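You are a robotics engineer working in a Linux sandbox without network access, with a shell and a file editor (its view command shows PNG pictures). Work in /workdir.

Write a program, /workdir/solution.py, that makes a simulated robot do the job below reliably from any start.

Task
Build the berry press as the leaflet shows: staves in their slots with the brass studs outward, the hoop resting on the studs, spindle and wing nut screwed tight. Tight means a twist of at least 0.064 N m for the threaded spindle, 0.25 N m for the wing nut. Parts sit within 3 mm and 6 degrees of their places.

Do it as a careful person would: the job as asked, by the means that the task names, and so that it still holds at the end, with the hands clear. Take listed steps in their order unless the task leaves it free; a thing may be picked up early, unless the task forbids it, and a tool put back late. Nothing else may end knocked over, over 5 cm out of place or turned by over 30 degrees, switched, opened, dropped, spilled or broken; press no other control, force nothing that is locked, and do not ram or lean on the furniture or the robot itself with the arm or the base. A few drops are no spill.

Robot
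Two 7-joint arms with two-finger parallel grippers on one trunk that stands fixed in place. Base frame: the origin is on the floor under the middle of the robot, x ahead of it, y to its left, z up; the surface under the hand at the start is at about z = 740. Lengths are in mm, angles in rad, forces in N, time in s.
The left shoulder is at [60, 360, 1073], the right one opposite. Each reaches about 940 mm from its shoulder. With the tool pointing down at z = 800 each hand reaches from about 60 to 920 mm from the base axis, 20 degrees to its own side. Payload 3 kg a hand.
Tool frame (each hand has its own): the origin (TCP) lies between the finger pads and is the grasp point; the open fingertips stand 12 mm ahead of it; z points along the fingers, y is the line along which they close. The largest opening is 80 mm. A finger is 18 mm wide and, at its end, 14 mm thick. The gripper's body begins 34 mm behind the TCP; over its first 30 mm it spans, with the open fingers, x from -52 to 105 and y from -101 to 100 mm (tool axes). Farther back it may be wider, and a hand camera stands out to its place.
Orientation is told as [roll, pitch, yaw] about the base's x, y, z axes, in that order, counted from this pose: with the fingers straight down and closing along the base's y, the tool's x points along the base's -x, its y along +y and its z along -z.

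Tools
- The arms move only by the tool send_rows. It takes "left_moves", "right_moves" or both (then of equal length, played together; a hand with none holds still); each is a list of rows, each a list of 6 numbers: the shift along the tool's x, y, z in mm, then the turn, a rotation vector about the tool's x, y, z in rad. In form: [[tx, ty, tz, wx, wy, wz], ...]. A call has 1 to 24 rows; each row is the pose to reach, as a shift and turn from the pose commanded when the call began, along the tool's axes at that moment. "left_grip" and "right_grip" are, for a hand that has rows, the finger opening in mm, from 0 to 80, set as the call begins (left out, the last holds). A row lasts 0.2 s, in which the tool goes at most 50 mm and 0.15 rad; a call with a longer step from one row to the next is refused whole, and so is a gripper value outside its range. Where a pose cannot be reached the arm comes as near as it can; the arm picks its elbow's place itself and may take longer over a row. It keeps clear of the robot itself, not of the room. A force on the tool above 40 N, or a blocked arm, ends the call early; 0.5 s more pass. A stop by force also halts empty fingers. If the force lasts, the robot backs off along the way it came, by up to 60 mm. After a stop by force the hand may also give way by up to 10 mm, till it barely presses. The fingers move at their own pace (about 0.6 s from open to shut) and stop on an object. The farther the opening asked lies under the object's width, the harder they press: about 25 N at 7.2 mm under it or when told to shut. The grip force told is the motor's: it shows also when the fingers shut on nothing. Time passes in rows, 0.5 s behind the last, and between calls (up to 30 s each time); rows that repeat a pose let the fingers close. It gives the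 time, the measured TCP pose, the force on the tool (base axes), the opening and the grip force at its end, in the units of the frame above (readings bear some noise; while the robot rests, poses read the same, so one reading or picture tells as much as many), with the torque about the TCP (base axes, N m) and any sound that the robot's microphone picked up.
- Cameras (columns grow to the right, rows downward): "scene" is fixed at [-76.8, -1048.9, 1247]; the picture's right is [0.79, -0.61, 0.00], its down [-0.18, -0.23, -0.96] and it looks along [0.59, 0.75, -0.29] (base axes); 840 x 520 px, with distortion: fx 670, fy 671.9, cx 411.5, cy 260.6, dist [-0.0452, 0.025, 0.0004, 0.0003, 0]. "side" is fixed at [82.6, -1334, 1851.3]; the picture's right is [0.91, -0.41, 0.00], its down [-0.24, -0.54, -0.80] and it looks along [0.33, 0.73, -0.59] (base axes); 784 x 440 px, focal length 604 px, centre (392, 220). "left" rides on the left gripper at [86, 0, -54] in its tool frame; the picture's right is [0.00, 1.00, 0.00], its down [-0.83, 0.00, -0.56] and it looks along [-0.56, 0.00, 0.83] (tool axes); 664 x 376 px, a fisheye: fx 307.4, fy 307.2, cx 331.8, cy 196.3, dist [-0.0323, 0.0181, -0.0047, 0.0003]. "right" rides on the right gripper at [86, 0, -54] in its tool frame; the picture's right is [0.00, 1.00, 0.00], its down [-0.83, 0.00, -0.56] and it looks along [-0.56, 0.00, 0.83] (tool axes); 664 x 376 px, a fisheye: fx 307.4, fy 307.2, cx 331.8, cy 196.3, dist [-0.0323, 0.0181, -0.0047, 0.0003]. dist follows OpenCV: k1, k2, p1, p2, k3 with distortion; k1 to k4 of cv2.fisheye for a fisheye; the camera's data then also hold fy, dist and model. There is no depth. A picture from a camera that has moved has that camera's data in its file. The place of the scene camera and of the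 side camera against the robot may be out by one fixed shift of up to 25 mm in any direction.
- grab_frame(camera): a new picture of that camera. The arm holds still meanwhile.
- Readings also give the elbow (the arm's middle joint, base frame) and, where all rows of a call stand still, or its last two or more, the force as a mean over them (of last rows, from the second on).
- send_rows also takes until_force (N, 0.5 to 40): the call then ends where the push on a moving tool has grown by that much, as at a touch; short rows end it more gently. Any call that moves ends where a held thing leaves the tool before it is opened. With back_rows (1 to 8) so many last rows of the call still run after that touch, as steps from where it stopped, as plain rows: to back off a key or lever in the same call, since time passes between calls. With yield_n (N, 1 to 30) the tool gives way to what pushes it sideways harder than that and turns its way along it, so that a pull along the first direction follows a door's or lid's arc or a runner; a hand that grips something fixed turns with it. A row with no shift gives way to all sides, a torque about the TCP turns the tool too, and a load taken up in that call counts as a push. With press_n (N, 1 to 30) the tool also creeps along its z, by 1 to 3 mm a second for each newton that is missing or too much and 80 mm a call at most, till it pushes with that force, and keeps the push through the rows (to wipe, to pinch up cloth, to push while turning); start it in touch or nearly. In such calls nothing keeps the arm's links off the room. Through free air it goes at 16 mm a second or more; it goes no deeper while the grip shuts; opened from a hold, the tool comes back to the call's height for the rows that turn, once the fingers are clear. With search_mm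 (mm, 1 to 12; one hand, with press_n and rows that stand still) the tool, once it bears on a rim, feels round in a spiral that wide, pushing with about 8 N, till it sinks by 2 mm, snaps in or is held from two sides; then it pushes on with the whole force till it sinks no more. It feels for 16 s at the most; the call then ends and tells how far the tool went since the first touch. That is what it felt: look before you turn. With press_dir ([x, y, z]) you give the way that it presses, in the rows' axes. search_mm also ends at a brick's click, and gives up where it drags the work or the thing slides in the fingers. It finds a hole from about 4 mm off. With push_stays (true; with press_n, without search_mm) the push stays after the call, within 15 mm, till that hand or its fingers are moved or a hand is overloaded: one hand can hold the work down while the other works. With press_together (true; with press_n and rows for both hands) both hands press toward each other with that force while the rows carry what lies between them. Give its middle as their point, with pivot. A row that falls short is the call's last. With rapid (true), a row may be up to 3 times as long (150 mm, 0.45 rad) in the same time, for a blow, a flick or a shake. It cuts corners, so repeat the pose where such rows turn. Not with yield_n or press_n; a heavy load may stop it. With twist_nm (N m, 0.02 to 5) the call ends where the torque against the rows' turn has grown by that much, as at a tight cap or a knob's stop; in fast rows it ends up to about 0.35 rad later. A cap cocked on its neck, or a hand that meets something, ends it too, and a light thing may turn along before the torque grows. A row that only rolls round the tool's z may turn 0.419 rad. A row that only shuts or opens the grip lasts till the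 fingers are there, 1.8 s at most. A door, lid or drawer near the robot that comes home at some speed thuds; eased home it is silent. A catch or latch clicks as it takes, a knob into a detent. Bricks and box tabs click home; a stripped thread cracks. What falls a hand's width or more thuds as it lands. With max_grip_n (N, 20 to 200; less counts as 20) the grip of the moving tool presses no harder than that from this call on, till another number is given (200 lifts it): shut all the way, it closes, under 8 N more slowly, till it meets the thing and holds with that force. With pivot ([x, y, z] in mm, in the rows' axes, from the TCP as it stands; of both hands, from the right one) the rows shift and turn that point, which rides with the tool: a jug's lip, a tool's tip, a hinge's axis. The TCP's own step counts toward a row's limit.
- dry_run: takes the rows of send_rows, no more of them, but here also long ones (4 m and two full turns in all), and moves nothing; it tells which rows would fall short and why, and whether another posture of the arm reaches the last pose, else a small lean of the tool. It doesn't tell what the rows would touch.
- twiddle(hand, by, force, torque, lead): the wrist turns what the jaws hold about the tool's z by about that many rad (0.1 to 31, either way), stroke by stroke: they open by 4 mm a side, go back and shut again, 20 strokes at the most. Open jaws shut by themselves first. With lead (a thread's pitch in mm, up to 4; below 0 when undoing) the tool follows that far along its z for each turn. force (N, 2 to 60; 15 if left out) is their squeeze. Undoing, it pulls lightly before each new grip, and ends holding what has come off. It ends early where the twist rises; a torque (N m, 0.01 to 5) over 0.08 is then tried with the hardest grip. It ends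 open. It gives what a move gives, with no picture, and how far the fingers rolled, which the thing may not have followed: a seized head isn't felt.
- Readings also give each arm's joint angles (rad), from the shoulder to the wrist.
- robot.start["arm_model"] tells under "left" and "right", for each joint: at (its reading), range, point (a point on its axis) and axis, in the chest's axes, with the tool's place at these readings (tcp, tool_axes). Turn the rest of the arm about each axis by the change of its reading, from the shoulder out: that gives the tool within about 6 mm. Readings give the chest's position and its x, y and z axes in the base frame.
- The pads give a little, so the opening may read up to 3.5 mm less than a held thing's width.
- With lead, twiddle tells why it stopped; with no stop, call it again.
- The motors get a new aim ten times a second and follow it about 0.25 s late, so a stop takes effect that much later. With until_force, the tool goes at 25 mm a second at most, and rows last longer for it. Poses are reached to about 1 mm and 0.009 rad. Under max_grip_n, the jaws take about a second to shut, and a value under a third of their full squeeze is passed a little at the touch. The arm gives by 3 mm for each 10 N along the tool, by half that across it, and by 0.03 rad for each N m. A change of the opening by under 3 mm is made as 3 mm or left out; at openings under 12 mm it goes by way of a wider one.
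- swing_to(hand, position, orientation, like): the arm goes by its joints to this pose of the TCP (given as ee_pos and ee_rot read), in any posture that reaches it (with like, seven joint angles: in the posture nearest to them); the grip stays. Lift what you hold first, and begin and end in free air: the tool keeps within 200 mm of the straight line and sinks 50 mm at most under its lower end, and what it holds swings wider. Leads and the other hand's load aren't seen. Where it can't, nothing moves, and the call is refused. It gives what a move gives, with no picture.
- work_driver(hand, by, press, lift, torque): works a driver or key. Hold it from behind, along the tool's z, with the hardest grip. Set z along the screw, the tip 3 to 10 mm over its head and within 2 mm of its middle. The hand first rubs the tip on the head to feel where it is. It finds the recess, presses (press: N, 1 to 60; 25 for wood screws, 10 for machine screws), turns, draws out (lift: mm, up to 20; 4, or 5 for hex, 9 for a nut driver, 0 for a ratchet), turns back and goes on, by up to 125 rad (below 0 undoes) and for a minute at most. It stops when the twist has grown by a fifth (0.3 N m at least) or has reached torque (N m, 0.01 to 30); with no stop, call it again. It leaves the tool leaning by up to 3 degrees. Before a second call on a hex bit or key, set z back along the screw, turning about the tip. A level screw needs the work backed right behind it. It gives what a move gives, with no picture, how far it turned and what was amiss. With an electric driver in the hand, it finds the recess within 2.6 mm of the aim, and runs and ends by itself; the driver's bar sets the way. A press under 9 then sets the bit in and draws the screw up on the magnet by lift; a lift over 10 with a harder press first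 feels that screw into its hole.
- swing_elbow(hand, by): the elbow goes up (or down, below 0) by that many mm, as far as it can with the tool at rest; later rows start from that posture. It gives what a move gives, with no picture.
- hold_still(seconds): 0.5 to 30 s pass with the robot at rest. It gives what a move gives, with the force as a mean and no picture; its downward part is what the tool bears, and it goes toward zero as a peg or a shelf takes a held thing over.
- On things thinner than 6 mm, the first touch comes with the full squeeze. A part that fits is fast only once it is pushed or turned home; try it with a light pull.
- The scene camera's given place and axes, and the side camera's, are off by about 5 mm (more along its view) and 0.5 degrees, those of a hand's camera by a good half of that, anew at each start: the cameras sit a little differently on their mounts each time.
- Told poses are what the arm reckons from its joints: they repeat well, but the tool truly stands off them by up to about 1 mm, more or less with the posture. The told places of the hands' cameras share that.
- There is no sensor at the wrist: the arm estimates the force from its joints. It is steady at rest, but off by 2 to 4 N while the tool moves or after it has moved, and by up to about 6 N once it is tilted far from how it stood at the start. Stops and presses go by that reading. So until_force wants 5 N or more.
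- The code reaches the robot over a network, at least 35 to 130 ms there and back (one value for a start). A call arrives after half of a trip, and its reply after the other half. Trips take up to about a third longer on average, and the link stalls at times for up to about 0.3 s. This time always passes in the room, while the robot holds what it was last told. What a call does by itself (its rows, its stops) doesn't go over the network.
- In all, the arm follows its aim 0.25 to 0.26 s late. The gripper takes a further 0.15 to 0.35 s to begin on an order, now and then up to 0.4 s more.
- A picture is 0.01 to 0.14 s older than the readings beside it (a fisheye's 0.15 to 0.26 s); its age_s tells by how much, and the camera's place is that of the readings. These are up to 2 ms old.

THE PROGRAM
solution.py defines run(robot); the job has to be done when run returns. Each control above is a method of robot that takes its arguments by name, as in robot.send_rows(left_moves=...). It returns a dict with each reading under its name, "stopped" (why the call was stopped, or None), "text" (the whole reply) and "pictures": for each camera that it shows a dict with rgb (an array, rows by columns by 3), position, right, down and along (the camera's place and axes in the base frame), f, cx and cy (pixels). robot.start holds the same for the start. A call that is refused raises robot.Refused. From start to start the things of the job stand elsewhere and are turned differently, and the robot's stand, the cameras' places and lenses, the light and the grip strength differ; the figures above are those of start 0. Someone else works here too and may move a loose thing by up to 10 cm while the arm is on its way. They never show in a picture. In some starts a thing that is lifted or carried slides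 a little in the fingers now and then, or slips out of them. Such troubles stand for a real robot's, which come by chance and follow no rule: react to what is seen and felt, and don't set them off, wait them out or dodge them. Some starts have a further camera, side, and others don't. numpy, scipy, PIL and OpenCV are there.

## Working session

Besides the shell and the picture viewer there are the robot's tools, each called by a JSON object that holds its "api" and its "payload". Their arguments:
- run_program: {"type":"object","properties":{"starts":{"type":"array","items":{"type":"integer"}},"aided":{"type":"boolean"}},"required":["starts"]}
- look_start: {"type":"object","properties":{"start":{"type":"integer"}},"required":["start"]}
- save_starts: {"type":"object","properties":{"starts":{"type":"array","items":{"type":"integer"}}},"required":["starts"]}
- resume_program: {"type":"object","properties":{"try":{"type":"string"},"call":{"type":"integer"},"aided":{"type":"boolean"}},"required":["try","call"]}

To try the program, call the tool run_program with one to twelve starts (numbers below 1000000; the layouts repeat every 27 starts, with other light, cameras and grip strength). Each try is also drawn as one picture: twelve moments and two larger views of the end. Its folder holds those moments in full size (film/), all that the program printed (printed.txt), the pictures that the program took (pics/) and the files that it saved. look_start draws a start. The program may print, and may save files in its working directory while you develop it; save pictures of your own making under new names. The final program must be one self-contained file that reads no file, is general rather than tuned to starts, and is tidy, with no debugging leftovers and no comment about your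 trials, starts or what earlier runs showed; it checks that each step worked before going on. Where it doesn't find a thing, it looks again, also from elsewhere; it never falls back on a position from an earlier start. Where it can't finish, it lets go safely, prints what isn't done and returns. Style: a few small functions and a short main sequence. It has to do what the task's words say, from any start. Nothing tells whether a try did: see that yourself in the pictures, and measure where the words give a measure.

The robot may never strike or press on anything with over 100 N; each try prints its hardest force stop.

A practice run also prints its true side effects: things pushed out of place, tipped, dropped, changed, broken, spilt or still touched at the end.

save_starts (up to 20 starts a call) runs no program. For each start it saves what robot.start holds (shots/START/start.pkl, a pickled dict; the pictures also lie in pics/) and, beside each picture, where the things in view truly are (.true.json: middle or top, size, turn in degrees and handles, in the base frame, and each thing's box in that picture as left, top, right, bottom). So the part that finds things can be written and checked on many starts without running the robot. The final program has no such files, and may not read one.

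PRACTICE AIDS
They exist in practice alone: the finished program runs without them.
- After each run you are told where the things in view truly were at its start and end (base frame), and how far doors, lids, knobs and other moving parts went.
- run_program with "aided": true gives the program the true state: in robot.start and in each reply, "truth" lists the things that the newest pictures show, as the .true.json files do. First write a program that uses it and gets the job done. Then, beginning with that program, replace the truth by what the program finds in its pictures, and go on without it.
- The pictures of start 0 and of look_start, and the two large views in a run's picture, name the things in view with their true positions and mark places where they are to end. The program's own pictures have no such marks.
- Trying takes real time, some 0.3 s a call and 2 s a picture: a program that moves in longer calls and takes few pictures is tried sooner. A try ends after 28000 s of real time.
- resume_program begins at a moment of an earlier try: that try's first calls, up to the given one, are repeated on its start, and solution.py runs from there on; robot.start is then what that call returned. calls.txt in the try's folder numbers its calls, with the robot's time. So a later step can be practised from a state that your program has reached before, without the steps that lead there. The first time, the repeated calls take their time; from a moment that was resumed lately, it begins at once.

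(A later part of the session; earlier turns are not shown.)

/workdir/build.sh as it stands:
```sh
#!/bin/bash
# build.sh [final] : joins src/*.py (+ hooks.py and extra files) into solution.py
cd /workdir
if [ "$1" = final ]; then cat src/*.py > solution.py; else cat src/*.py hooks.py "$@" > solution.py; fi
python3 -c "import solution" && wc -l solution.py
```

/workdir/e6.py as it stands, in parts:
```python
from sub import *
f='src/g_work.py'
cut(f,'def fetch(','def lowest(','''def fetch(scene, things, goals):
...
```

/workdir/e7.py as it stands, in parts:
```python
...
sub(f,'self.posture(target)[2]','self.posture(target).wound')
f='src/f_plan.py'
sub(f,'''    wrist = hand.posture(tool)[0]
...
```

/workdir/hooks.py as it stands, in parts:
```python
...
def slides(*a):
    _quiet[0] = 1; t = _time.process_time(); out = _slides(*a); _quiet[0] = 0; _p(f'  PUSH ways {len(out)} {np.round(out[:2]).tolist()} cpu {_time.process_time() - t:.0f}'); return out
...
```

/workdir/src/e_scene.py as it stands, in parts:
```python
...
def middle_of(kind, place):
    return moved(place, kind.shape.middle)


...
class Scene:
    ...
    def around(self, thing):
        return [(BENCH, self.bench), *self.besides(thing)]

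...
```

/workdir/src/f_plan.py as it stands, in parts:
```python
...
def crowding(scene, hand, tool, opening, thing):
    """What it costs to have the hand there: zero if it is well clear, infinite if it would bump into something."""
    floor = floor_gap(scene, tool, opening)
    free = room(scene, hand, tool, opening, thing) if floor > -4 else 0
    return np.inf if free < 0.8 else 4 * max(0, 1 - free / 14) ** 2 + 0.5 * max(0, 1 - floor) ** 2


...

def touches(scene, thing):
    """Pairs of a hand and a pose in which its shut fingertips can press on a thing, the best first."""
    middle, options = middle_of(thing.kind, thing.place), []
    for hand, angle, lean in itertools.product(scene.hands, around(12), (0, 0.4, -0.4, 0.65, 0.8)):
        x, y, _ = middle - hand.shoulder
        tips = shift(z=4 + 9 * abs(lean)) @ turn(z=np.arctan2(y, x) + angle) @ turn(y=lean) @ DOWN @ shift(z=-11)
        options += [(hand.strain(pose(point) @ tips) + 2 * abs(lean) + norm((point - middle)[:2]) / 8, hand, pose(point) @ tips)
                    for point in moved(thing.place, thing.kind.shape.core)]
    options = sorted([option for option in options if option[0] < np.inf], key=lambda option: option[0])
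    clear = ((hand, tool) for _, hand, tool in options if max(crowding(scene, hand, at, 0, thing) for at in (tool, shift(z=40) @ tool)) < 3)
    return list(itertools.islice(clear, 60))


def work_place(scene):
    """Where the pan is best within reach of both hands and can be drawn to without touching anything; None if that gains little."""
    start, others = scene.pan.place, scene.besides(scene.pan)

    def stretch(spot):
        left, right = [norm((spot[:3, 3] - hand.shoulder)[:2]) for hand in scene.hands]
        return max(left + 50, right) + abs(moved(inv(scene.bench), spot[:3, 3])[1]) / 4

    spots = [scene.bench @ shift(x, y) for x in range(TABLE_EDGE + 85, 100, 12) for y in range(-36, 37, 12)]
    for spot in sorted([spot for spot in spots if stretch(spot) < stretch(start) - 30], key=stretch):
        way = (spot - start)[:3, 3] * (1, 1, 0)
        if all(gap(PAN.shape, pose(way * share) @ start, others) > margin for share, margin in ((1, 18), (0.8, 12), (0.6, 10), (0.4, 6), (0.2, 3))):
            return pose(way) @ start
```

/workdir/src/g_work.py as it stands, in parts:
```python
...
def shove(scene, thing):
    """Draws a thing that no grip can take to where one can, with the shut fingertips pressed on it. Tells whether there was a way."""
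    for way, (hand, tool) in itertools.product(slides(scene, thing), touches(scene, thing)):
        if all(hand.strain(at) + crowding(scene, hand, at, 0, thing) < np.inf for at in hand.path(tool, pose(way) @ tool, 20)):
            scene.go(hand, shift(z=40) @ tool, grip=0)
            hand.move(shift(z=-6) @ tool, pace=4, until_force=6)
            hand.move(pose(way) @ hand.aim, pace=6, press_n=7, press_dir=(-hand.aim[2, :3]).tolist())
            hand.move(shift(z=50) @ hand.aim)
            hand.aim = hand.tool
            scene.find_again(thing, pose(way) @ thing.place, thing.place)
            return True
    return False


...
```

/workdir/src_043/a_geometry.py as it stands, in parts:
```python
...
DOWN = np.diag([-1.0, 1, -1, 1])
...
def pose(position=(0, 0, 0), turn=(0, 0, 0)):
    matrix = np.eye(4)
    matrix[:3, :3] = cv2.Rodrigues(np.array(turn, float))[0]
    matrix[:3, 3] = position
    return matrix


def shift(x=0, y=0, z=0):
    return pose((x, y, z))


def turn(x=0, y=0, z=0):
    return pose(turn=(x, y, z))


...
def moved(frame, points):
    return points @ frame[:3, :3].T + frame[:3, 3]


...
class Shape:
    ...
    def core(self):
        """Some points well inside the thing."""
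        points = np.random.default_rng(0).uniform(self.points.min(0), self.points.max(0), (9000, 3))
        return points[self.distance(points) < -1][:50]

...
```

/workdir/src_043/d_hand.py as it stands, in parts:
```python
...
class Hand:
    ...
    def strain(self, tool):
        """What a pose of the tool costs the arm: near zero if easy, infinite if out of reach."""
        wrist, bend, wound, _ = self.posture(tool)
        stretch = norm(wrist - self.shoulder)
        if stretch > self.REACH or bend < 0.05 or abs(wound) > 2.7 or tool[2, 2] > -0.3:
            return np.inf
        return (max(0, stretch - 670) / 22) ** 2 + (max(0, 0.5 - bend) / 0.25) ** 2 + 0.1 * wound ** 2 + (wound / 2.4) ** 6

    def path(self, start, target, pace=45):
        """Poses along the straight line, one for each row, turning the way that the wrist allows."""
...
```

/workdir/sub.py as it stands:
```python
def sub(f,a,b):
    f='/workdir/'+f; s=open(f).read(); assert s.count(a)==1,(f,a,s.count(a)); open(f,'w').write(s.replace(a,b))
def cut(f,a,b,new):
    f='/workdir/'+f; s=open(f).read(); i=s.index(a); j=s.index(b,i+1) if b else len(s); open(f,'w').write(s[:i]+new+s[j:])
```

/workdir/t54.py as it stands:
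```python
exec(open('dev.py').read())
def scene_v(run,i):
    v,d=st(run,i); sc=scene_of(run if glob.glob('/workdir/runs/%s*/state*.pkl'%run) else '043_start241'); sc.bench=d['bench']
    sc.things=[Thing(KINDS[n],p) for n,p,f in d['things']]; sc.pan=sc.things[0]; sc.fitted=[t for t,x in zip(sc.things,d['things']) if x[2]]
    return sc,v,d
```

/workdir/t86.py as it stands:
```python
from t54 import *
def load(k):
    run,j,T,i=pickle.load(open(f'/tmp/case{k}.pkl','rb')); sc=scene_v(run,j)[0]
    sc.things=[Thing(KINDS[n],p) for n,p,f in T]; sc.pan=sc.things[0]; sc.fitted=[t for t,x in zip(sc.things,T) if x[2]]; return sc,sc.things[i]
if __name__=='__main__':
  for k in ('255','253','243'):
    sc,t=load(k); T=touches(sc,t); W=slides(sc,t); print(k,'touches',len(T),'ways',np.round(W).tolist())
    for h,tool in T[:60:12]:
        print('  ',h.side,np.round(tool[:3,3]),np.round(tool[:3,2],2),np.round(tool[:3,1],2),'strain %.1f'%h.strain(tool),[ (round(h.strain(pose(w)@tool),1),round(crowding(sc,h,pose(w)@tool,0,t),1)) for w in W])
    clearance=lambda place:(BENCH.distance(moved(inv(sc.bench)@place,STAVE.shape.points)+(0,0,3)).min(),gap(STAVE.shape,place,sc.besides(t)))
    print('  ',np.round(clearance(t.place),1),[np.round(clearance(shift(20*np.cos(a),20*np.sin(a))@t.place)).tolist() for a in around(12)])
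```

```bash
cd /workdir && cp -r src src_045 && cat > /tmp/e1.py <<'EOF'
from sub import *
cut('src/f_plan.py','def touches(scene, thing):','def work_place(scene):','''def touches(scene, thing):
    """Pairs of a hand and a pose in which its shut fingertips can press on a thing, the best first."""
    middle, options = middle_of(thing.kind, thing.place), []
    for hand, angle, lean in itertools.product(scene.hands, around(12), (0, 0.4, -0.4, 0.65, 0.8)):
        x, y, _ = middle - hand.shoulder
        tips = shift(z=4 + 9 * abs(lean)) @ turn(z=np.arctan2(y, x) + angle) @ turn(y=lean) @ DOWN @ shift(z=-11)
        options += [(hand.strain(pose(point) @ tips) + 2 * abs(lean) + norm((point - middle)[:2]) / 8, hand, pose(point) @ tips)
                    for point in moved(thing.place, thing.kind.shape.core[::2])]
    return [(hand, tool) for cost, hand, tool in sorted(options, key=lambda option: option[0])
            if cost < np.inf and all(crowding(scene, hand, at, 0, thing) < 3 for at in (tool, shift(z=40) @ tool))]


''')
sub('src/g_work.py','''        if all(hand.strain(at) + crowding(scene, hand, at, 0, thing) < np.inf for at in hand.path(tool, pose(way) @ tool, 20)):
''','''        if all(hand.strain(at) < np.inf and crowding(scene, hand, at, 0, thing) < np.inf for at in hand.path(pose(way) @ tool, tool, 20)):
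''')
EOF
cat sub.py; python3 /tmp/e1.py 2>&1 | tail -3 || true
```

```text
def sub(f,a,b):
    f='/workdir/'+f; s=open(f).read(); assert s.count(a)==1,(f,a,s.count(a)); open(f,'w').write(s.replace(a,b))
def cut(f,a,b,new):
    f='/workdir/'+f; s=open(f).read(); i=s.index(a); j=s.index(b,i+1) if b else len(s); open(f,'w').write(s[:i]+new+s[j:])
```

```bash
cd /workdir && diff -q src src_045; PYTHONPATH=/workdir python3 /tmp/e1.py; diff -q src src_045; ./build.sh && cat > t87.py <<'EOF'
from t86 import *
import time
for k in ('255','253','243'):
    sc,t=load(k); t0=time.time(); T=touches(sc,t); t1=time.time(); W=slides(sc,t); t2=time.time()
    got=next(((w,h.side,np.round(tool[:3,3]),np.round(tool[:3,2],2)) for w,(h,tool) in itertools.product(W,T) if all(h.strain(at)<np.inf and crowding(sc,h,at,0,t)<np.inf for at in h.path(pose(w)@tool,tool,20))),None)
    print(k,rw(t.place),'pan',rw(sc.pan.place)[:2],'touches',len(T),'ways',np.round(W).tolist(),got,'%.0f %.0f %.0f'%(t1-t0,t2-t1,time.time()-t2))
EOF
python3 t87.py
```

```text
Files src/f_plan.py and src_045/f_plan.py differ
Files src/g_work.py and src_045/g_work.py differ
Files src/f_plan.py and src_045/f_plan.py differ
Files src/g_work.py and src_045/g_work.py differ
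1553 solution.py
255 [ 707.3  -64.9  745.1 -102.8  -40.6 -103.7] pan [627.   51.5] touches 170 ways [[90.0, 0.0, 1.0], [0.0, 130.0, 0.0], [65.0, 113.0, 0.0], [0.0, 90.0, 0.0], [113.0, 65.0, 1.0]] (array([90.   ,  0.   ,  1.308]), 'right', array([750., -36., 764.]), array([ 0.05,  0.6 , -0.8 ])) 36 9 0
253 [799.3  71.1 754.7 -69.  -65.8  57.4] pan [655.7  -1.3] touches 190 ways [] None 35 1 0
243 [ 616.2    9.9  787.5   73.    70.5 -120.1] pan [623.1 -24. ] touches 432 ways [] None 65 0 0Traceback (most recent call last):
  File "/tmp/e1.py", line 15, in <module>
    sub('src/g_work.py','''        if all(hand.strain(at) + crowding(scene, hand, at, 0, thing) < np.inf for at in hand.path(tool, pose(way) @ tool, 20)):
    ~~~^^^^^^^^^^^^^^^^^^^^^^^^^^^^^^^^^^^^^^^^^^^^^^^^^^^^^^^^^^^^^^^^^^^^^^^^^^^^^^^^^^^^^^^^^^^^^^^^^^^^^^^^^^^^^^^^^^^^^^^^^^^^^^^^^^^^^^^^^^^^^^^^^^^
    ''','''        if all(hand.strain(at) < np.inf and crowding(scene, hand, at, 0, thing) < np.inf for at in hand.path(pose(way) @ tool, tool, 20)):
    ^^^^^^^^^^^^^^^^^^^^^^^^^^^^^^^^^^^^^^^^^^^^^^^^^^^^^^^^^^^^^^^^^^^^^^^^^^^^^^^^^^^^^^^^^^^^^^^^^^^^^^^^^^^^^^^^^^^^^^^^^^^^^^^^^^^^^^^^^^^^^^^^^
    ''')
    ^^^^
  File "/workdir/sub.py", line 2, in sub
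    f='/workdir/'+f; s=open(f).read(); assert s.count(a)==1,(f,a,s.count(a)); open(f,'w').write(s.replace(a,b))
                                              ^^^^^^^^^^^^^
AssertionError: ('/workdir/src/g_work.py', '        if all(hand.strain(at) + crowding(scene, hand, at, 0, thing) < np.inf for at in hand.path(tool, pose(way) @ tool, 20)):\n', 0)
```

```bash
cd /workdir && python3 - <<'EOF'
from sub import *
sub('src/g_work.py','''        if all(hand.strain(at) < np.inf and crowding(scene, hand, at, 0, thing) < np.inf for at in hand.path(pose(way) @ tool, tool, 20)):
''','''        path = hand.path(tool, pose(way) @ tool, 20)
        if all(hand.strain(at) < np.inf for at in path) and all(crowding(scene, hand, at, 0, thing) < np.inf for at in path):
''')
EOF
./build.sh final && python3 -m pyflakes solution.py 2>&1 | head; awk '{ if (length($0) > 150) print FILENAME": "FNR": "length($0) }' solution.py; grep -n "print\|open(\|#" solution.py | cut -c1-170; python3 t14.py 2>&1 | tail -5
```

```text
1457 solution.py
python3.13: No module named pyflakes
solution.py: 1015: 153
17:# ---------------------------------------------------------------- poses and solids
168:# ---------------------------------------------------------------- the kit and the gripper
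233:MAKESHIFT = 9  # a grip that costs this much serves only to move a thing about on the table
311:# ---------------------------------------------------------------- vision
502:# ---------------------------------------------------------------- the hands
616:# ---------------------------------------------------------------- where things are
620:LEAST = {STAVE.name: (0.28, 0.56), SPINDLE.name: (0.3, 0.48), SPRING.name: (0.33, 0.3), HOOP.name: (0.53, 0.3)}  # score, agreement
962:# ---------------------------------------------------------------- choosing grips
1115:# ---------------------------------------------------------------- taking and fitting
1164:    if thing.kind is SPINDLE and not view.at(view.field, place[:3, 3]):  # with its end out of the picture, no slide can be told
1345:# ---------------------------------------------------------------- screwing
1396:# ---------------------------------------------------------------- the job
1453:        print(f"Not finished: {trouble}. Still to fit:", ", ".join(f"{count} x {name}" for name, count in left.items()) or "nothing")
22 [-115.   36.] pan r1/0.0 0.1 spin r1/0.2 stra r1/0.8 spri r0/0.0 r3 r3 r4 l2 l2 l10 l13 l7 l7 l6 hoop l2/0.0 pres r0/0.0 spac r1/0.2 wash r0/0.0 5s
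23 [-115.   36.] pan r1/0.0 0.0 spin r1/0.2 stra r0/0.8 spri r0/0.0 r3 r3 r3 l2 l2 l10 r10 l7 l7 l6 hoop l1/0.0 pres r0/0.2 spac r1/0.2 wash r0/0.0 5s
24 [-115.   36.] pan r0/0.0 0.0 spin r1/0.2 stra r0/0.8 spri r0/0.0 r3 r3 r3 l3 l2 r8 r8 r8 l7 l6 hoop l7/0.2 pres r1/0.2 spac r1/0.2 wash r0/0.0 5s
25 [-115.   36.] pan r1/0.0 0.1 spin r1/0.2 stra r0/0.8 spri r0/0.0 r3 r3 r3 l2 l2 r8 r8 l8 l7 l6 hoop l0/0.0 pres r1/0.1 spac r1/0.0 wash r0/0.0 6s
26 [-115.   36.] pan r0/0.0 0.0 spin r2/0.2 stra r0/0.8 spri r3/0.5 r3 r3 r3 l2 l0 r8 r8 r9 l6 l8 hoop l1/0.0 pres r0/0.2 spac r1/0.2 wash r0/0.0 5s
```

{"api": "run_program", "payload": {"starts": [262,263,264,265,266,267,268,269,270,271,272,273]}}

```text
start 262: the program ran to its end; ended at 1253 s after 699 calls; force stops 1, the hardest at 40 N; side effects: none; picture: runs/046_start262/film.png
truly, at the start (base frame, mm): berry press pan middle [790.0, 34.0, 767.0], turned -90.0 degrees; oak stave middle [605.0, 404.0, 800.0], turned -89.0 degrees; oak stave middle [606.0, 352.0, 800.0], turned -89.0 degrees; oak stave middle [606.0, 300.0, 800.0], turned -89.0 degrees; oak stave middle [607.0, 248.0, 800.0], turned -89.0 degrees; oak stave middle [608.0, 196.0, 800.0], turned -89.0 degrees; oak stave middle [665.0, 405.0, 800.0], turned -89.0 degrees; oak stave middle [666.0, 353.0, 800.0], turned -89.0 degrees; oak stave middle [666.0, 301.0, 800.0], turned -89.0 degrees; oak stave middle [667.0, 249.0, 800.0], turned -89.0 degrees; oak stave middle [668.0, 197.0, 800.0], turned -89.0 degrees; steel hoop middle [792.0, 304.0, 758.0], turned -89.0 degrees; strainer disc middle [917.0, -140.0, 757.0], turned -92.0 degrees; return spring middle [762.0, -108.0, 778.0], turned 93.0 degrees; pressure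 plate middle [581.0, -96.0, 764.0], turned 33.0 degrees; dark spacer middle [837.0, -244.0, 758.0], turned -89.0 degrees
truly, at the end (base frame, mm): berry press pan middle [621.0, 48.0, 767.0], turned -90.0 degrees; oak stave middle [669.0, 4.0, 824.0], turned 36.0 degrees; oak stave middle [689.0, 65.0, 824.0], turned 108.0 degrees; oak stave middle [637.0, 103.0, 824.0], turned 180.0 degrees; oak stave middle [585.0, 65.0, 824.0], turned -108.0 degrees; oak stave middle [637.0, -7.0, 824.0], turned 0.0 degrees; oak stave middle [585.0, 31.0, 824.0], turned -72.0 degrees; oak stave middle [690.0, 31.0, 824.0], turned 72.0 degrees; oak stave middle [670.0, 92.0, 824.0], turned 144.0 degrees; oak stave middle [605.0, 93.0, 824.0], turned -144.0 degrees; oak stave middle [605.0, 4.0, 824.0], turned -36.0 degrees; steel hoop middle [637.0, 49.0, 860.0], turned -90.0 degrees; strainer disc middle [637.0, 48.0, 785.0], turned -140.0 degrees; return spring middle [637.0, 48.0, 824.0], turned 72.0 degrees; pressure plate middle [637.0, 47.0, 867.0], turned 57.0 degrees; dark spacer middle [638.0, 48.0, 906.0], turned -55.0 degrees

start 263: the program ran to its end; ended at 1237 s after 676 calls; force stops 0; side effects: none; picture: runs/046_start263/film.png
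truly, at the start (base frame, mm): berry press pan middle [805.0, 148.0, 767.0], turned -87.0 degrees; oak stave middle [613.0, 511.0, 800.0], turned -90.0 degrees; oak stave middle [613.0, 459.0, 800.0], turned -90.0 degrees; oak stave middle [614.0, 407.0, 800.0], turned -90.0 degrees; oak stave middle [614.0, 355.0, 800.0], turned -90.0 degrees; oak stave middle [614.0, 303.0, 800.0], turned -90.0 degrees; oak stave middle [673.0, 511.0, 800.0], turned -90.0 degrees; oak stave middle [673.0, 459.0, 800.0], turned -90.0 degrees; oak stave middle [674.0, 407.0, 800.0], turned -90.0 degrees; oak stave middle [674.0, 355.0, 800.0], turned -90.0 degrees; oak stave middle [674.0, 303.0, 800.0], turned -90.0 degrees; steel hoop middle [800.0, 408.0, 758.0], turned -90.0 degrees; strainer disc middle [838.0, -36.0, 761.0], turned -90.0 degrees; return spring middle [770.0, -296.0, 751.0], turned -178.0 degrees; pressure plate middle [615.0, 15.0, 765.0], turned 104.0 degrees; dark spacer middle [839.0, -139.0, 758.0], turned -90.0 degrees
truly, at the end (base frame, mm): berry press pan middle [612.0, 166.0, 767.0], turned -87.0 degrees; oak stave middle [657.0, 213.0, 824.0], turned 147.0 degrees; oak stave middle [598.0, 120.0, 824.0], turned -33.0 degrees; oak stave middle [663.0, 124.0, 824.0], turned 39.0 degrees; oak stave middle [679.0, 187.0, 824.0], turned 111.0 degrees; oak stave middle [631.0, 112.0, 824.0], turned 3.0 degrees; oak stave middle [576.0, 147.0, 824.0], turned -69.0 degrees; oak stave middle [681.0, 153.0, 824.0], turned 75.0 degrees; oak stave middle [593.0, 209.0, 824.0], turned -141.0 degrees; oak stave middle [624.0, 221.0, 824.0], turned -177.0 degrees; oak stave middle [575.0, 181.0, 824.0], turned -105.0 degrees; steel hoop middle [627.0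, 167.0, 860.0], turned -86.0 degrees; strainer disc middle [629.0, 166.0, 785.0], turned -109.0 degrees; return spring middle [629.0, 166.0, 824.0], turned 138.0 degrees; pressure plate middle [627.0, 167.0, 867.0], turned -176.0 degrees; dark spacer middle [628.0, 167.0, 906.0], turned -12.0 degrees

start 264: the program ran to its end; ended at 1272 s after 693 calls; force stops 0; side effects: none; picture: runs/046_start264/film.png
truly, at the start (base frame, mm): berry press pan middle [820.0, -99.0, 767.0], turned -91.0 degrees; oak stave middle [618.0, 256.0, 800.0], turned -88.0 degrees; oak stave middle [620.0, 204.0, 800.0], turned -88.0 degrees; oak stave middle [621.0, 152.0, 800.0], turned -88.0 degrees; oak stave middle [623.0, 100.0, 800.0], turned -88.0 degrees; oak stave middle [624.0, 48.0, 800.0], turned -88.0 degrees; oak stave middle [678.0, 258.0, 800.0], turned -88.0 degrees; oak stave middle [680.0, 206.0, 800.0], turned -88.0 degrees; oak stave middle [681.0, 154.0, 800.0], turned -88.0 degrees; oak stave middle [683.0, 102.0, 800.0], turned -88.0 degrees; oak stave middle [684.0, 50.0, 800.0], turned -88.0 degrees; steel hoop middle [807.0, 157.0, 758.0], turned -88.0 degrees; strainer disc middle [854.0, -287.0, 761.0], turned -88.0 degrees; return spring middle [651.0, -398.0, 778.0], turned 62.0 degrees; pressure plate middle [734.0, -292.0, 765.0], turned -88.0 degrees; dark spacer middle [857.0, -390.0, 758.0], turned -88.0 degrees
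truly, at the end (base frame, mm): berry press pan middle [625.0, -80.0, 767.0], turned -90.0 degrees; oak stave middle [641.0, -25.0, 824.0], turned 180.0 degrees; oak stave middle [589.0, -63.0, 824.0], turned -108.0 degrees; oak stave middle [673.0, -125.0, 824.0], turned 36.0 degrees; oak stave middle [608.0, -125.0, 824.0], turned -36.0 degrees; oak stave middle [694.0, -97.0, 824.0], turned 72.0 degrees; oak stave middle [674.0, -36.0, 824.0], turned 144.0 degrees; oak stave middle [609.0, -35.0, 824.0], turned -144.0 degrees; oak stave middle [694.0, -63.0, 824.0], turned 108.0 degrees; oak stave middle [641.0, -135.0, 824.0], turned 0.0 degrees; oak stave middle [589.0, -97.0, 824.0], turned -72.0 degrees; steel hoop middle [641.0, -80.0, 860.0], turned -90.0 degrees; strainer disc middle [640.0, -80.0, 785.0], turned -90.0 degrees; return spring middle [640.0, -81.0, 824.0], turned 67.0 degrees; pressure plate middle [641.0, -80.0, 867.0], turned -23.0 degrees; dark spacer middle [641.0, -80.0, 906.0], turned -38.0 degrees

start 265: the program ran to its end; ended at 1276 s after 702 calls; force stops 0; side effects: none; picture: runs/046_start265/film.png
truly, at the start (base frame, mm): berry press pan middle [814.0, -52.0, 767.0], turned -83.0 degrees; oak stave middle [648.0, 320.0, 800.0], turned -91.0 degrees; oak stave middle [646.0, 268.0, 800.0], turned -91.0 degrees; oak stave middle [645.0, 216.0, 800.0], turned -91.0 degrees; oak stave middle [644.0, 164.0, 800.0], turned -91.0 degrees; oak stave middle [643.0, 112.0, 800.0], turned -91.0 degrees; oak stave middle [708.0, 319.0, 800.0], turned -91.0 degrees; oak stave middle [706.0, 267.0, 800.0], turned -91.0 degrees; oak stave middle [705.0, 215.0, 800.0], turned -91.0 degrees; oak stave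 middle [704.0, 163.0, 800.0], turned -91.0 degrees; oak stave middle [703.0, 111.0, 800.0], turned -91.0 degrees; steel hoop middle [831.0, 212.0, 758.0], turned -91.0 degrees; strainer disc middle [857.0, -234.0, 761.0], turned -91.0 degrees; return spring middle [608.0, -423.0, 778.0], turned -29.0 degrees; pressure plate middle [737.0, -233.0, 765.0], turned -91.0 degrees; dark spacer middle [854.0, -337.0, 758.0], turned -91.0 degrees
truly, at the end (base frame, mm): berry press pan middle [635.0, -20.0, 767.0], turned -90.0 degrees; oak stave middle [618.0, -65.0, 824.0], turned -36.0 degrees; oak stave middle [683.0, -65.0, 824.0], turned 36.0 degrees; oak stave middle [702.0, -3.0, 824.0], turned 108.0 degrees; oak stave middle [703.0, -37.0, 824.0], turned 72.0 degrees; oak stave middle [598.0, -38.0, 824.0], turned -72.0 degrees; oak stave middle [683.0, 24.0, 824.0], turned 144.0 degrees; oak stave middle [618.0, 24.0, 824.0], turned -144.0 degrees; oak stave middle [650.0, 35.0, 824.0], turned -180.0 degrees; oak stave middle [598.0, -4.0, 824.0], turned -108.0 degrees; oak stave middle [651.0, -75.0, 824.0], turned 0.0 degrees; steel hoop middle [650.0, -20.0, 860.0], turned -89.0 degrees; strainer disc middle [651.0, -21.0, 785.0], turned -83.0 degrees; return spring middle [650.0, -19.0, 824.0], turned -26.0 degrees; pressure plate middle [651.0, -21.0, 867.0], turned -23.0 degrees; dark spacer middle [650.0, -21.0, 906.0], turned -29.0 degrees

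start 266: the program ran to its end; ended at 1272 s after 670 calls; force stops 0; side effects: none; picture: runs/046_start266/film.png
truly, at the start (base frame, mm): berry press pan middle [830.0, -45.0, 767.0], turned -96.0 degrees; oak stave middle [632.0, 314.0, 800.0], turned -90.0 degrees; oak stave middle [632.0, 262.0, 800.0], turned -90.0 degrees; oak stave middle [632.0, 210.0, 800.0], turned -90.0 degrees; oak stave middle [632.0, 158.0, 800.0], turned -90.0 degrees; oak stave middle [632.0, 106.0, 800.0], turned -90.0 degrees; oak stave middle [692.0, 314.0, 800.0], turned -90.0 degrees; oak stave middle [692.0, 262.0, 800.0], turned -90.0 degrees; oak stave middle [692.0, 210.0, 800.0], turned -90.0 degrees; oak stave middle [692.0, 158.0, 800.0], turned -90.0 degrees; oak stave middle [692.0, 106.0, 800.0], turned -90.0 degrees; steel hoop middle [818.0, 210.0, 758.0], turned -90.0 degrees; strainer disc middle [852.0, -235.0, 761.0], turned -90.0 degrees; return spring middle [738.0, -190.0, 778.0], turned 72.0 degrees; pressure plate middle [600.0, -177.0, 763.0], turned -171.0 degrees; dark spacer middle [852.0, -338.0, 758.0], turned -90.0 degrees
truly, at the end (base frame, mm): berry press pan middle [630.0, -23.0, 767.0], turned -96.0 degrees; oak stave middle [618.0, 23.0, 824.0], turned -150.0 degrees; oak stave middle [610.0, -66.0, 824.0], turned -42.0 degrees; oak stave middle [674.0, -72.0, 824.0], turned 30.0 degrees; oak stave middle [697.0, -47.0, 824.0], turned 66.0 degrees; oak stave middle [641.0, -79.0, 824.0], turned -6.0 degrees; oak stave middle [596.0, -2.0, 824.0], turned -113.0 degrees; oak stave middle [683.0, 16.0, 824.0], turned 138.0 degrees; oak stave middle [700.0, -13.0, 824.0], turned 102.0 degrees; oak stave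 middle [651.0, 30.0, 824.0], turned 174.0 degrees; oak stave middle [592.0, -36.0, 824.0], turned -78.0 degrees; steel hoop middle [646.0, -24.0, 860.0], turned -95.0 degrees; strainer disc middle [647.0, -25.0, 785.0], turned -96.0 degrees; return spring middle [646.0, -25.0, 824.0], turned 54.0 degrees; pressure plate middle [646.0, -25.0, 867.0], turned -133.0 degrees; dark spacer middle [647.0, -25.0, 906.0], turned -16.0 degrees

start 267: the program ran to its end; ended at 1285 s after 676 calls; force stops 0; side effects: none; picture: runs/046_start267/film.png
truly, at the start (base frame, mm): berry press pan middle [806.0, -159.0, 767.0], turned -90.0 degrees; oak stave middle [656.0, 221.0, 800.0], turned -93.0 degrees; oak stave middle [653.0, 169.0, 800.0], turned -93.0 degrees; oak stave middle [650.0, 117.0, 800.0], turned -93.0 degrees; oak stave middle [647.0, 65.0, 800.0], turned -93.0 degrees; oak stave middle [644.0, 13.0, 800.0], turned -93.0 degrees; oak stave middle [715.0, 218.0, 800.0], turned -93.0 degrees; oak stave middle [713.0, 166.0, 800.0], turned -93.0 degrees; oak stave middle [710.0, 114.0, 800.0], turned -93.0 degrees; oak stave middle [707.0, 62.0, 800.0], turned -93.0 degrees; oak stave middle [704.0, 10.0, 800.0], turned -93.0 degrees; steel hoop middle [836.0, 107.0, 758.0], turned -93.0 degrees; strainer disc middle [847.0, -339.0, 761.0], turned -93.0 degrees; return spring middle [701.0, -541.0, 778.0], turned 175.0 degrees; pressure plate middle [620.0, -266.0, 764.0], turned -131.0 degrees; dark spacer middle [841.0, -442.0, 758.0], turned -93.0 degrees
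truly, at the end (base frame, mm): berry press pan middle [634.0, -116.0, 767.0], turned -95.0 degrees; oak stave middle [622.0, -71.0, 824.0], turned -149.0 degrees; oak stave middle [704.0, -106.0, 824.0], turned 103.0 degrees; oak stave middle [679.0, -165.0, 824.0], turned 31.0 degrees; oak stave middle [614.0, -159.0, 824.0], turned -41.0 degrees; oak stave middle [701.0, -139.0, 824.0], turned 67.0 degrees; oak stave middle [686.0, -76.0, 824.0], turned 139.0 degrees; oak stave middle [654.0, -63.0, 824.0], turned 175.0 degrees; oak stave middle [599.0, -96.0, 824.0], turned -113.0 degrees; oak stave middle [645.0, -173.0, 824.0], turned -5.0 degrees; oak stave middle [596.0, -130.0, 824.0], turned -77.0 degrees; steel hoop middle [650.0, -117.0, 860.0], turned -95.0 degrees; strainer disc middle [649.0, -117.0, 785.0], turned -119.0 degrees; return spring middle [651.0, -117.0, 824.0], turned -155.0 degrees; pressure plate middle [650.0, -119.0, 867.0], turned -129.0 degrees; dark spacer middle [650.0, -118.0, 890.0], turned -43.0 degrees

start 268: the program ran to its end; ended at 1307 s after 748 calls; force stops 1, the hardest at 40 N; side effects: none; picture: runs/046_start268/film.png
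truly, at the start (base frame, mm): berry press pan middle [825.0, -92.0, 767.0], turned -93.0 degrees; oak stave middle [613.0, 266.0, 800.0], turned -91.0 degrees; oak stave middle [613.0, 214.0, 800.0], turned -91.0 degrees; oak stave middle [612.0, 162.0, 800.0], turned -91.0 degrees; oak stave middle [612.0, 110.0, 800.0], turned -91.0 degrees; oak stave middle [611.0, 58.0, 800.0], turned -91.0 degrees; oak stave middle [673.0, 265.0, 800.0], turned -91.0 degrees; oak stave middle [673.0, 213.0, 800.0], turned -91.0 degrees; oak stave middle [672.0, 161.0, 800.0], turned -91.0 degrees; oak stave middle [672.0, 109.0, 800.0], turned -91.0 degrees; oak stave middle [671.0, 57.0, 800.0], turned -91.0 degrees; steel hoop middle [798.0, 160.0, 758.0], turned -91.0 degrees; strainer disc middle [829.0, -285.0, 761.0], turned -91.0 degrees; return spring middle [602.0, -420.0, 778.0], turned 125.0 degrees; pressure plate middle [650.0, -221.0, 764.0], turned 95.0 degrees; dark spacer middle [828.0, -388.0, 758.0], turned -91.0 degrees
truly, at the end (base frame, mm): berry press pan middle [608.0, -68.0, 767.0], turned -93.0 degrees; oak stave middle [626.0, -14.0, 824.0], turned 177.0 degrees; oak stave middle [572.0, -49.0, 824.0], turned -111.0 degrees; oak stave middle [654.0, -115.0, 824.0], turned 33.0 degrees; oak stave middle [590.0, -112.0, 824.0], turned -39.0 degrees; oak stave middle [676.0, -88.0, 824.0], turned 69.0 degrees; oak stave middle [658.0, -26.0, 824.0], turned 142.0 degrees; oak stave middle [594.0, -23.0, 824.0], turned -146.0 degrees; oak stave middle [677.0, -54.0, 824.0], turned 106.0 degrees; oak stave middle [622.0, -124.0, 824.0], turned -2.0 degrees; oak stave middle [571.0, -84.0, 824.0], turned -75.0 degrees; steel hoop middle [624.0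, -68.0, 860.0], turned -92.0 degrees; strainer disc middle [623.0, -69.0, 785.0], turned -104.0 degrees; return spring middle [624.0, -68.0, 824.0], turned 180.0 degrees; pressure plate middle [624.0, -70.0, 867.0], turned 87.0 degrees; dark spacer middle [623.0, -69.0, 906.0], turned -89.0 degrees

start 269: the program ran to its end; ended at 1249 s after 669 calls; force stops 0; side effects: none; picture: runs/046_start269/film.png
truly, at the start (base frame, mm): berry press pan middle [818.0, -156.0, 767.0], turned -84.0 degrees; oak stave middle [610.0, 211.0, 800.0], turned -88.0 degrees; oak stave middle [611.0, 159.0, 800.0], turned -88.0 degrees; oak stave middle [613.0, 107.0, 800.0], turned -88.0 degrees; oak stave middle [614.0, 55.0, 800.0], turned -88.0 degrees; oak stave middle [616.0, 3.0, 800.0], turned -88.0 degrees; oak stave middle [670.0, 212.0, 800.0], turned -88.0 degrees; oak stave middle [671.0, 160.0, 800.0], turned -88.0 degrees; oak stave middle [673.0, 109.0, 800.0], turned -88.0 degrees; oak stave middle [674.0, 57.0, 800.0], turned -88.0 degrees; oak stave middle [676.0, 5.0, 800.0], turned -88.0 degrees; steel hoop middle [799.0, 112.0, 758.0], turned -88.0 degrees; strainer disc middle [847.0, -332.0, 761.0], turned -88.0 degrees; return spring middle [561.0, -527.0, 751.0], turned -84.0 degrees; pressure plate middle [598.0, -306.0, 765.0], turned 132.0 degrees; dark spacer middle [850.0, -434.0, 758.0], turned -88.0 degrees
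truly, at the end (base frame, mm): berry press pan middle [613.0, -129.0, 767.0], turned -90.0 degrees; oak stave middle [629.0, -74.0, 824.0], turned 180.0 degrees; oak stave middle [682.0, -113.0, 824.0], turned 108.0 degrees; oak stave middle [661.0, -174.0, 824.0], turned 36.0 degrees; oak stave middle [597.0, -174.0, 824.0], turned -36.0 degrees; oak stave middle [577.0, -112.0, 824.0], turned -109.0 degrees; oak stave middle [661.0, -85.0, 824.0], turned 144.0 degrees; oak stave middle [597.0, -85.0, 824.0], turned -144.0 degrees; oak stave middle [681.0, -147.0, 824.0], turned 72.0 degrees; oak stave middle [629.0, -184.0, 824.0], turned 0.0 degrees; oak stave middle [577.0, -146.0, 824.0], turned -72.0 degrees; steel hoop middle [628.0, -128.0, 860.0], turned -90.0 degrees; strainer disc middle [629.0, -130.0, 785.0], turned -92.0 degrees; return spring middle [630.0, -128.0, 824.0], turned -72.0 degrees; pressure plate middle [629.0, -130.0, 867.0], turned 179.0 degrees; dark spacer middle [629.0, -129.0, 906.0], turned -42.0 degrees

start 270: the program ran to its end; ended at 1226 s after 642 calls; force stops 0; side effects: none; picture: runs/046_start270/film.png
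truly, at the start (base frame, mm): berry press pan middle [842.0, -42.0, 767.0], turned -90.0 degrees; oak stave middle [605.0, 313.0, 800.0], turned -89.0 degrees; oak stave middle [606.0, 261.0, 800.0], turned -89.0 degrees; oak stave middle [607.0, 209.0, 800.0], turned -89.0 degrees; oak stave middle [608.0, 157.0, 800.0], turned -89.0 degrees; oak stave middle [609.0, 105.0, 800.0], turned -89.0 degrees; oak stave middle [665.0, 314.0, 800.0], turned -89.0 degrees; oak stave middle [666.0, 262.0, 800.0], turned -89.0 degrees; oak stave middle [667.0, 210.0, 800.0], turned -89.0 degrees; oak stave middle [668.0, 158.0, 800.0], turned -89.0 degrees; oak stave middle [669.0, 106.0, 800.0], turned -89.0 degrees; steel hoop middle [793.0, 212.0, 758.0], turned -89.0 degrees; strainer disc middle [835.0, -232.0, 761.0], turned -89.0 degrees; return spring middle [765.0, -495.0, 751.0], turned 4.0 degrees; pressure plate middle [640.0, -201.0, 765.0], turned -32.0 degrees; dark spacer middle [837.0, -335.0, 758.0], turned -89.0 degrees
truly, at the end (base frame, mm): berry press pan middle [608.0, -24.0, 767.0], turned -88.0 degrees; oak stave middle [621.0, 32.0, 824.0], turned -178.0 degrees; oak stave middle [570.0, -8.0, 824.0], turned -106.0 degrees; oak stave middle [592.0, -69.0, 824.0], turned -34.0 degrees; oak stave middle [676.0, -39.0, 824.0], turned 74.0 degrees; oak stave middle [625.0, -78.0, 824.0], turned 2.0 degrees; oak stave middle [654.0, 22.0, 824.0], turned 146.0 degrees; oak stave middle [590.0, 20.0, 824.0], turned -142.0 degrees; oak stave middle [675.0, -5.0, 824.0], turned 110.0 degrees; oak stave middle [657.0, -67.0, 824.0], turned 38.0 degrees; oak stave middle [572.0, -42.0, 824.0], turned -70.0 degrees; steel hoop middle [623.0, -22.0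, 860.0], turned -87.0 degrees; strainer disc middle [623.0, -23.0, 785.0], turned -156.0 degrees; return spring middle [623.0, -24.0, 824.0], turned 46.0 degrees; pressure plate middle [623.0, -23.0, 867.0], turned 11.0 degrees; dark spacer middle [624.0, -23.0, 906.0], turned -53.0 degrees

start 271: the program ran to its end; ended at 1314 s after 712 calls; force stops 1, the hardest at 40 N; side effects: none; picture: runs/046_start271/film.png
truly, at the start (base frame, mm): berry press pan middle [822.0, 50.0, 767.0], turned 77.0 degrees; oak stave middle [607.0, 420.0, 800.0], turned -91.0 degrees; oak stave middle [607.0, 368.0, 800.0], turned -91.0 degrees; oak stave middle [606.0, 316.0, 800.0], turned -91.0 degrees; oak stave middle [605.0, 264.0, 800.0], turned -91.0 degrees; oak stave middle [605.0, 212.0, 800.0], turned -91.0 degrees; oak stave middle [667.0, 419.0, 800.0], turned -91.0 degrees; oak stave middle [667.0, 367.0, 800.0], turned -91.0 degrees; oak stave middle [666.0, 315.0, 800.0], turned -91.0 degrees; oak stave middle [665.0, 263.0, 800.0], turned -91.0 degrees; oak stave middle [665.0, 211.0, 800.0], turned -91.0 degrees; steel hoop middle [792.0, 314.0, 758.0], turned -91.0 degrees; strainer disc middle [822.0, -131.0, 761.0], turned -91.0 degrees; return spring middle [622.0, -240.0, 778.0], turned -104.0 degrees; pressure plate middle [702.0, -132.0, 765.0], turned -91.0 degrees; dark spacer middle [821.0, -234.0, 758.0], turned -91.0 degrees
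truly, at the end (base frame, mm): berry press pan middle [632.0, 57.0, 767.0], turned 80.0 degrees; oak stave middle [592.0, 109.0, 824.0], turned -154.0 degrees; oak stave middle [562.0, 51.0, 824.0], turned -82.0 degrees; oak stave middle [665.0, 34.0, 824.0], turned 62.0 degrees; oak stave middle [607.0, 5.0, 824.0], turned -9.0 degrees; oak stave middle [577.0, 21.0, 824.0], turned -45.0 degrees; oak stave middle [671.0, 67.0, 824.0], turned 98.0 degrees; oak stave middle [625.0, 114.0, 824.0], turned 170.0 degrees; oak stave middle [568.0, 85.0, 824.0], turned -118.0 degrees; oak stave middle [641.0, 10.0, 824.0], turned 26.0 degrees; oak stave middle [656.0, 98.0, 824.0], turned 134.0 degrees; steel hoop middle [616.0, 61.0, 860.0], turned -99.0 degrees; strainer disc middle [617.0, 59.0, 785.0], turned -99.0 degrees; return spring middle [615.0, 60.0, 824.0], turned -140.0 degrees; pressure plate middle [617.0, 60.0, 867.0], turned -33.0 degrees; dark spacer middle [616.0, 59.0, 906.0], turned -24.0 degrees

start 272: the program ran to its end; ended at 1218 s after 640 calls; force stops 0; side effects: none; picture: runs/046_start272/film.png
truly, at the start (base frame, mm): berry press pan middle [844.0, 11.0, 767.0], turned 91.0 degrees; oak stave middle [613.0, 365.0, 800.0], turned -89.0 degrees; oak stave middle [614.0, 313.0, 800.0], turned -89.0 degrees; oak stave middle [615.0, 261.0, 800.0], turned -89.0 degrees; oak stave middle [616.0, 209.0, 800.0], turned -89.0 degrees; oak stave middle [618.0, 157.0, 800.0], turned -89.0 degrees; oak stave middle [673.0, 366.0, 800.0], turned -89.0 degrees; oak stave middle [674.0, 314.0, 800.0], turned -89.0 degrees; oak stave middle [675.0, 262.0, 800.0], turned -89.0 degrees; oak stave middle [676.0,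 210.0, 800.0], turned -89.0 degrees; oak stave middle [678.0, 158.0, 800.0], turned -89.0 degrees; steel hoop middle [801.0, 265.0, 758.0], turned -89.0 degrees; strainer disc middle [834.0, -149.0, 761.0], turned 4.0 degrees; return spring middle [737.0, -446.0, 751.0], turned 180.0 degrees; pressure plate middle [727.0, -184.0, 765.0], turned -89.0 degrees; dark spacer middle [798.0, -426.0, 753.0], turned 124.0 degrees
truly, at the end (base frame, mm): berry press pan middle [649.0, 33.0, 767.0], turned 91.0 degrees; oak stave middle [685.0, 50.0, 824.0], turned 109.0 degrees; oak stave middle [632.0, 87.0, 824.0], turned -179.0 degrees; oak stave middle [580.0, 48.0, 824.0], turned -107.0 degrees; oak stave middle [581.0, 14.0, 824.0], turned -71.0 degrees; oak stave middle [686.0, 17.0, 824.0], turned 73.0 degrees; oak stave middle [664.0, 77.0, 824.0], turned 145.0 degrees; oak stave middle [600.0, 76.0, 824.0], turned -143.0 degrees; oak stave middle [602.0, -13.0, 824.0], turned -34.0 degrees; oak stave middle [667.0, -11.0, 824.0], turned 38.0 degrees; oak stave middle [634.0, -23.0, 824.0], turned 1.0 degrees; steel hoop middle [633.0, 34.0, 860.0], turned -125.0 degrees; strainer disc middle [633.0, 32.0, 785.0], turned -34.0 degrees; return spring middle [632.0, 33.0, 824.0], turned 8.0 degrees; pressure plate middle [633.0, 33.0, 867.0], turned -36.0 degrees; dark spacer middle [633.0, 32.0, 906.0], turned 139.0 degrees

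start 273: the program ran to its end; ended at 1310 s after 709 calls; force stops 0; side effects: none; picture: runs/046_start273/film.png
truly, at the start (base frame, mm): berry press pan middle [840.0, 7.0, 767.0], turned -94.0 degrees; oak stave middle [638.0, 377.0, 800.0], turned -91.0 degrees; oak stave middle [637.0, 325.0, 800.0], turned -91.0 degrees; oak stave middle [636.0, 273.0, 800.0], turned -91.0 degrees; oak stave middle [635.0, 221.0, 800.0], turned -91.0 degrees; oak stave middle [633.0, 169.0, 800.0], turned -91.0 degrees; oak stave middle [698.0, 376.0, 800.0], turned -91.0 degrees; oak stave middle [697.0, 324.0, 800.0], turned -91.0 degrees; oak stave middle [696.0, 272.0, 800.0], turned -91.0 degrees; oak stave middle [695.0, 220.0, 800.0], turned -91.0 degrees; oak stave middle [693.0, 168.0, 800.0], turned -91.0 degrees; steel hoop middle [822.0, 269.0, 758.0], turned -91.0 degrees; strainer disc middle [846.0, -177.0, 761.0], turned -91.0 degrees; return spring middle [757.0, -377.0, 778.0], turned -160.0 degrees; pressure plate middle [726.0, -176.0, 765.0], turned -91.0 degrees; dark spacer middle [844.0, -280.0, 758.0], turned -91.0 degrees
truly, at the end (base frame, mm): berry press pan middle [627.0, 45.0, 767.0], turned -93.0 degrees; oak stave middle [608.0, 1.0, 824.0], turned -38.0 degrees; oak stave middle [646.0, 99.0, 824.0], turned 177.0 degrees; oak stave middle [591.0, 64.0, 824.0], turned -111.0 degrees; oak stave middle [694.0, 25.0, 824.0], turned 69.0 degrees; oak stave middle [640.0, -11.0, 824.0], turned -3.0 degrees; oak stave middle [590.0, 30.0, 824.0], turned -75.0 degrees; oak stave middle [613.0, 90.0, 824.0], turned -146.0 degrees; oak stave middle [673.0, -2.0, 824.0], turned 33.0 degrees; oak stave middle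 [697.0, 58.0, 824.0], turned 105.0 degrees; oak stave middle [677.0, 87.0, 824.0], turned 141.0 degrees; steel hoop middle [643.0, 46.0, 860.0], turned -93.0 degrees; strainer disc middle [644.0, 43.0, 785.0], turned -93.0 degrees; return spring middle [643.0, 44.0, 824.0], turned -160.0 degrees; pressure plate middle [643.0, 45.0, 867.0], turned -27.0 degrees; dark spacer middle [644.0, 44.0, 906.0], turned -31.0 degrees
```

```bash
cd /workdir; for s in $(seq 262 273); do echo "$s: $(cat runs/046_start$s/printed.txt | tr '\n' ' ')"; done; ls runs/046_start272 runs/046_start272/film; ls runs/046_start272/pics | head -40; head -5 runs/046_start272/calls.txt | cut -c1-200
```

```text
262: 
263: 
264: 
265: 
266: 
267: 
268: 
269: 
270: 
271: 
272: 
273: 
runs/046_start272:
calls.txt
film
film.png
pics
printed.txt
solution.py

runs/046_start272/film:
00_0s.png
01_28s.png
02_88s.png
03_141s.png
04_178s.png
05_224s.png
06_415s.png
07_517s.png
08_643s.png
09_792s.png
10_1083s.png
11_1218s.png
000_left.json
000_left.png
000_right.json
000_right.png
000_scene.json
000_scene.png
000_side.json
000_side.png
005_left.json
005_left.png
007_right.json
007_right.png
011_left.json
011_left.png
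017_right.json
017_right.png
024_right.json
024_right.png
029_right.json
029_right.png
034_right.json
034_right.png
039_right.json
039_right.png
044_right.json
044_right.png
049_right.json
049_right.png
055_left.json
055_left.png
060_left.json
060_left.png
071_left.json
071_left.png
076_left.json
076_left.png
080_left.json
080_left.png
085_left.json
085_left.png
1 3.6 s send_rows
2 7.3 s send_rows
3 8.4 s hold_still
4 8.6 s grab_frame
5 10.4 s hold_still
```

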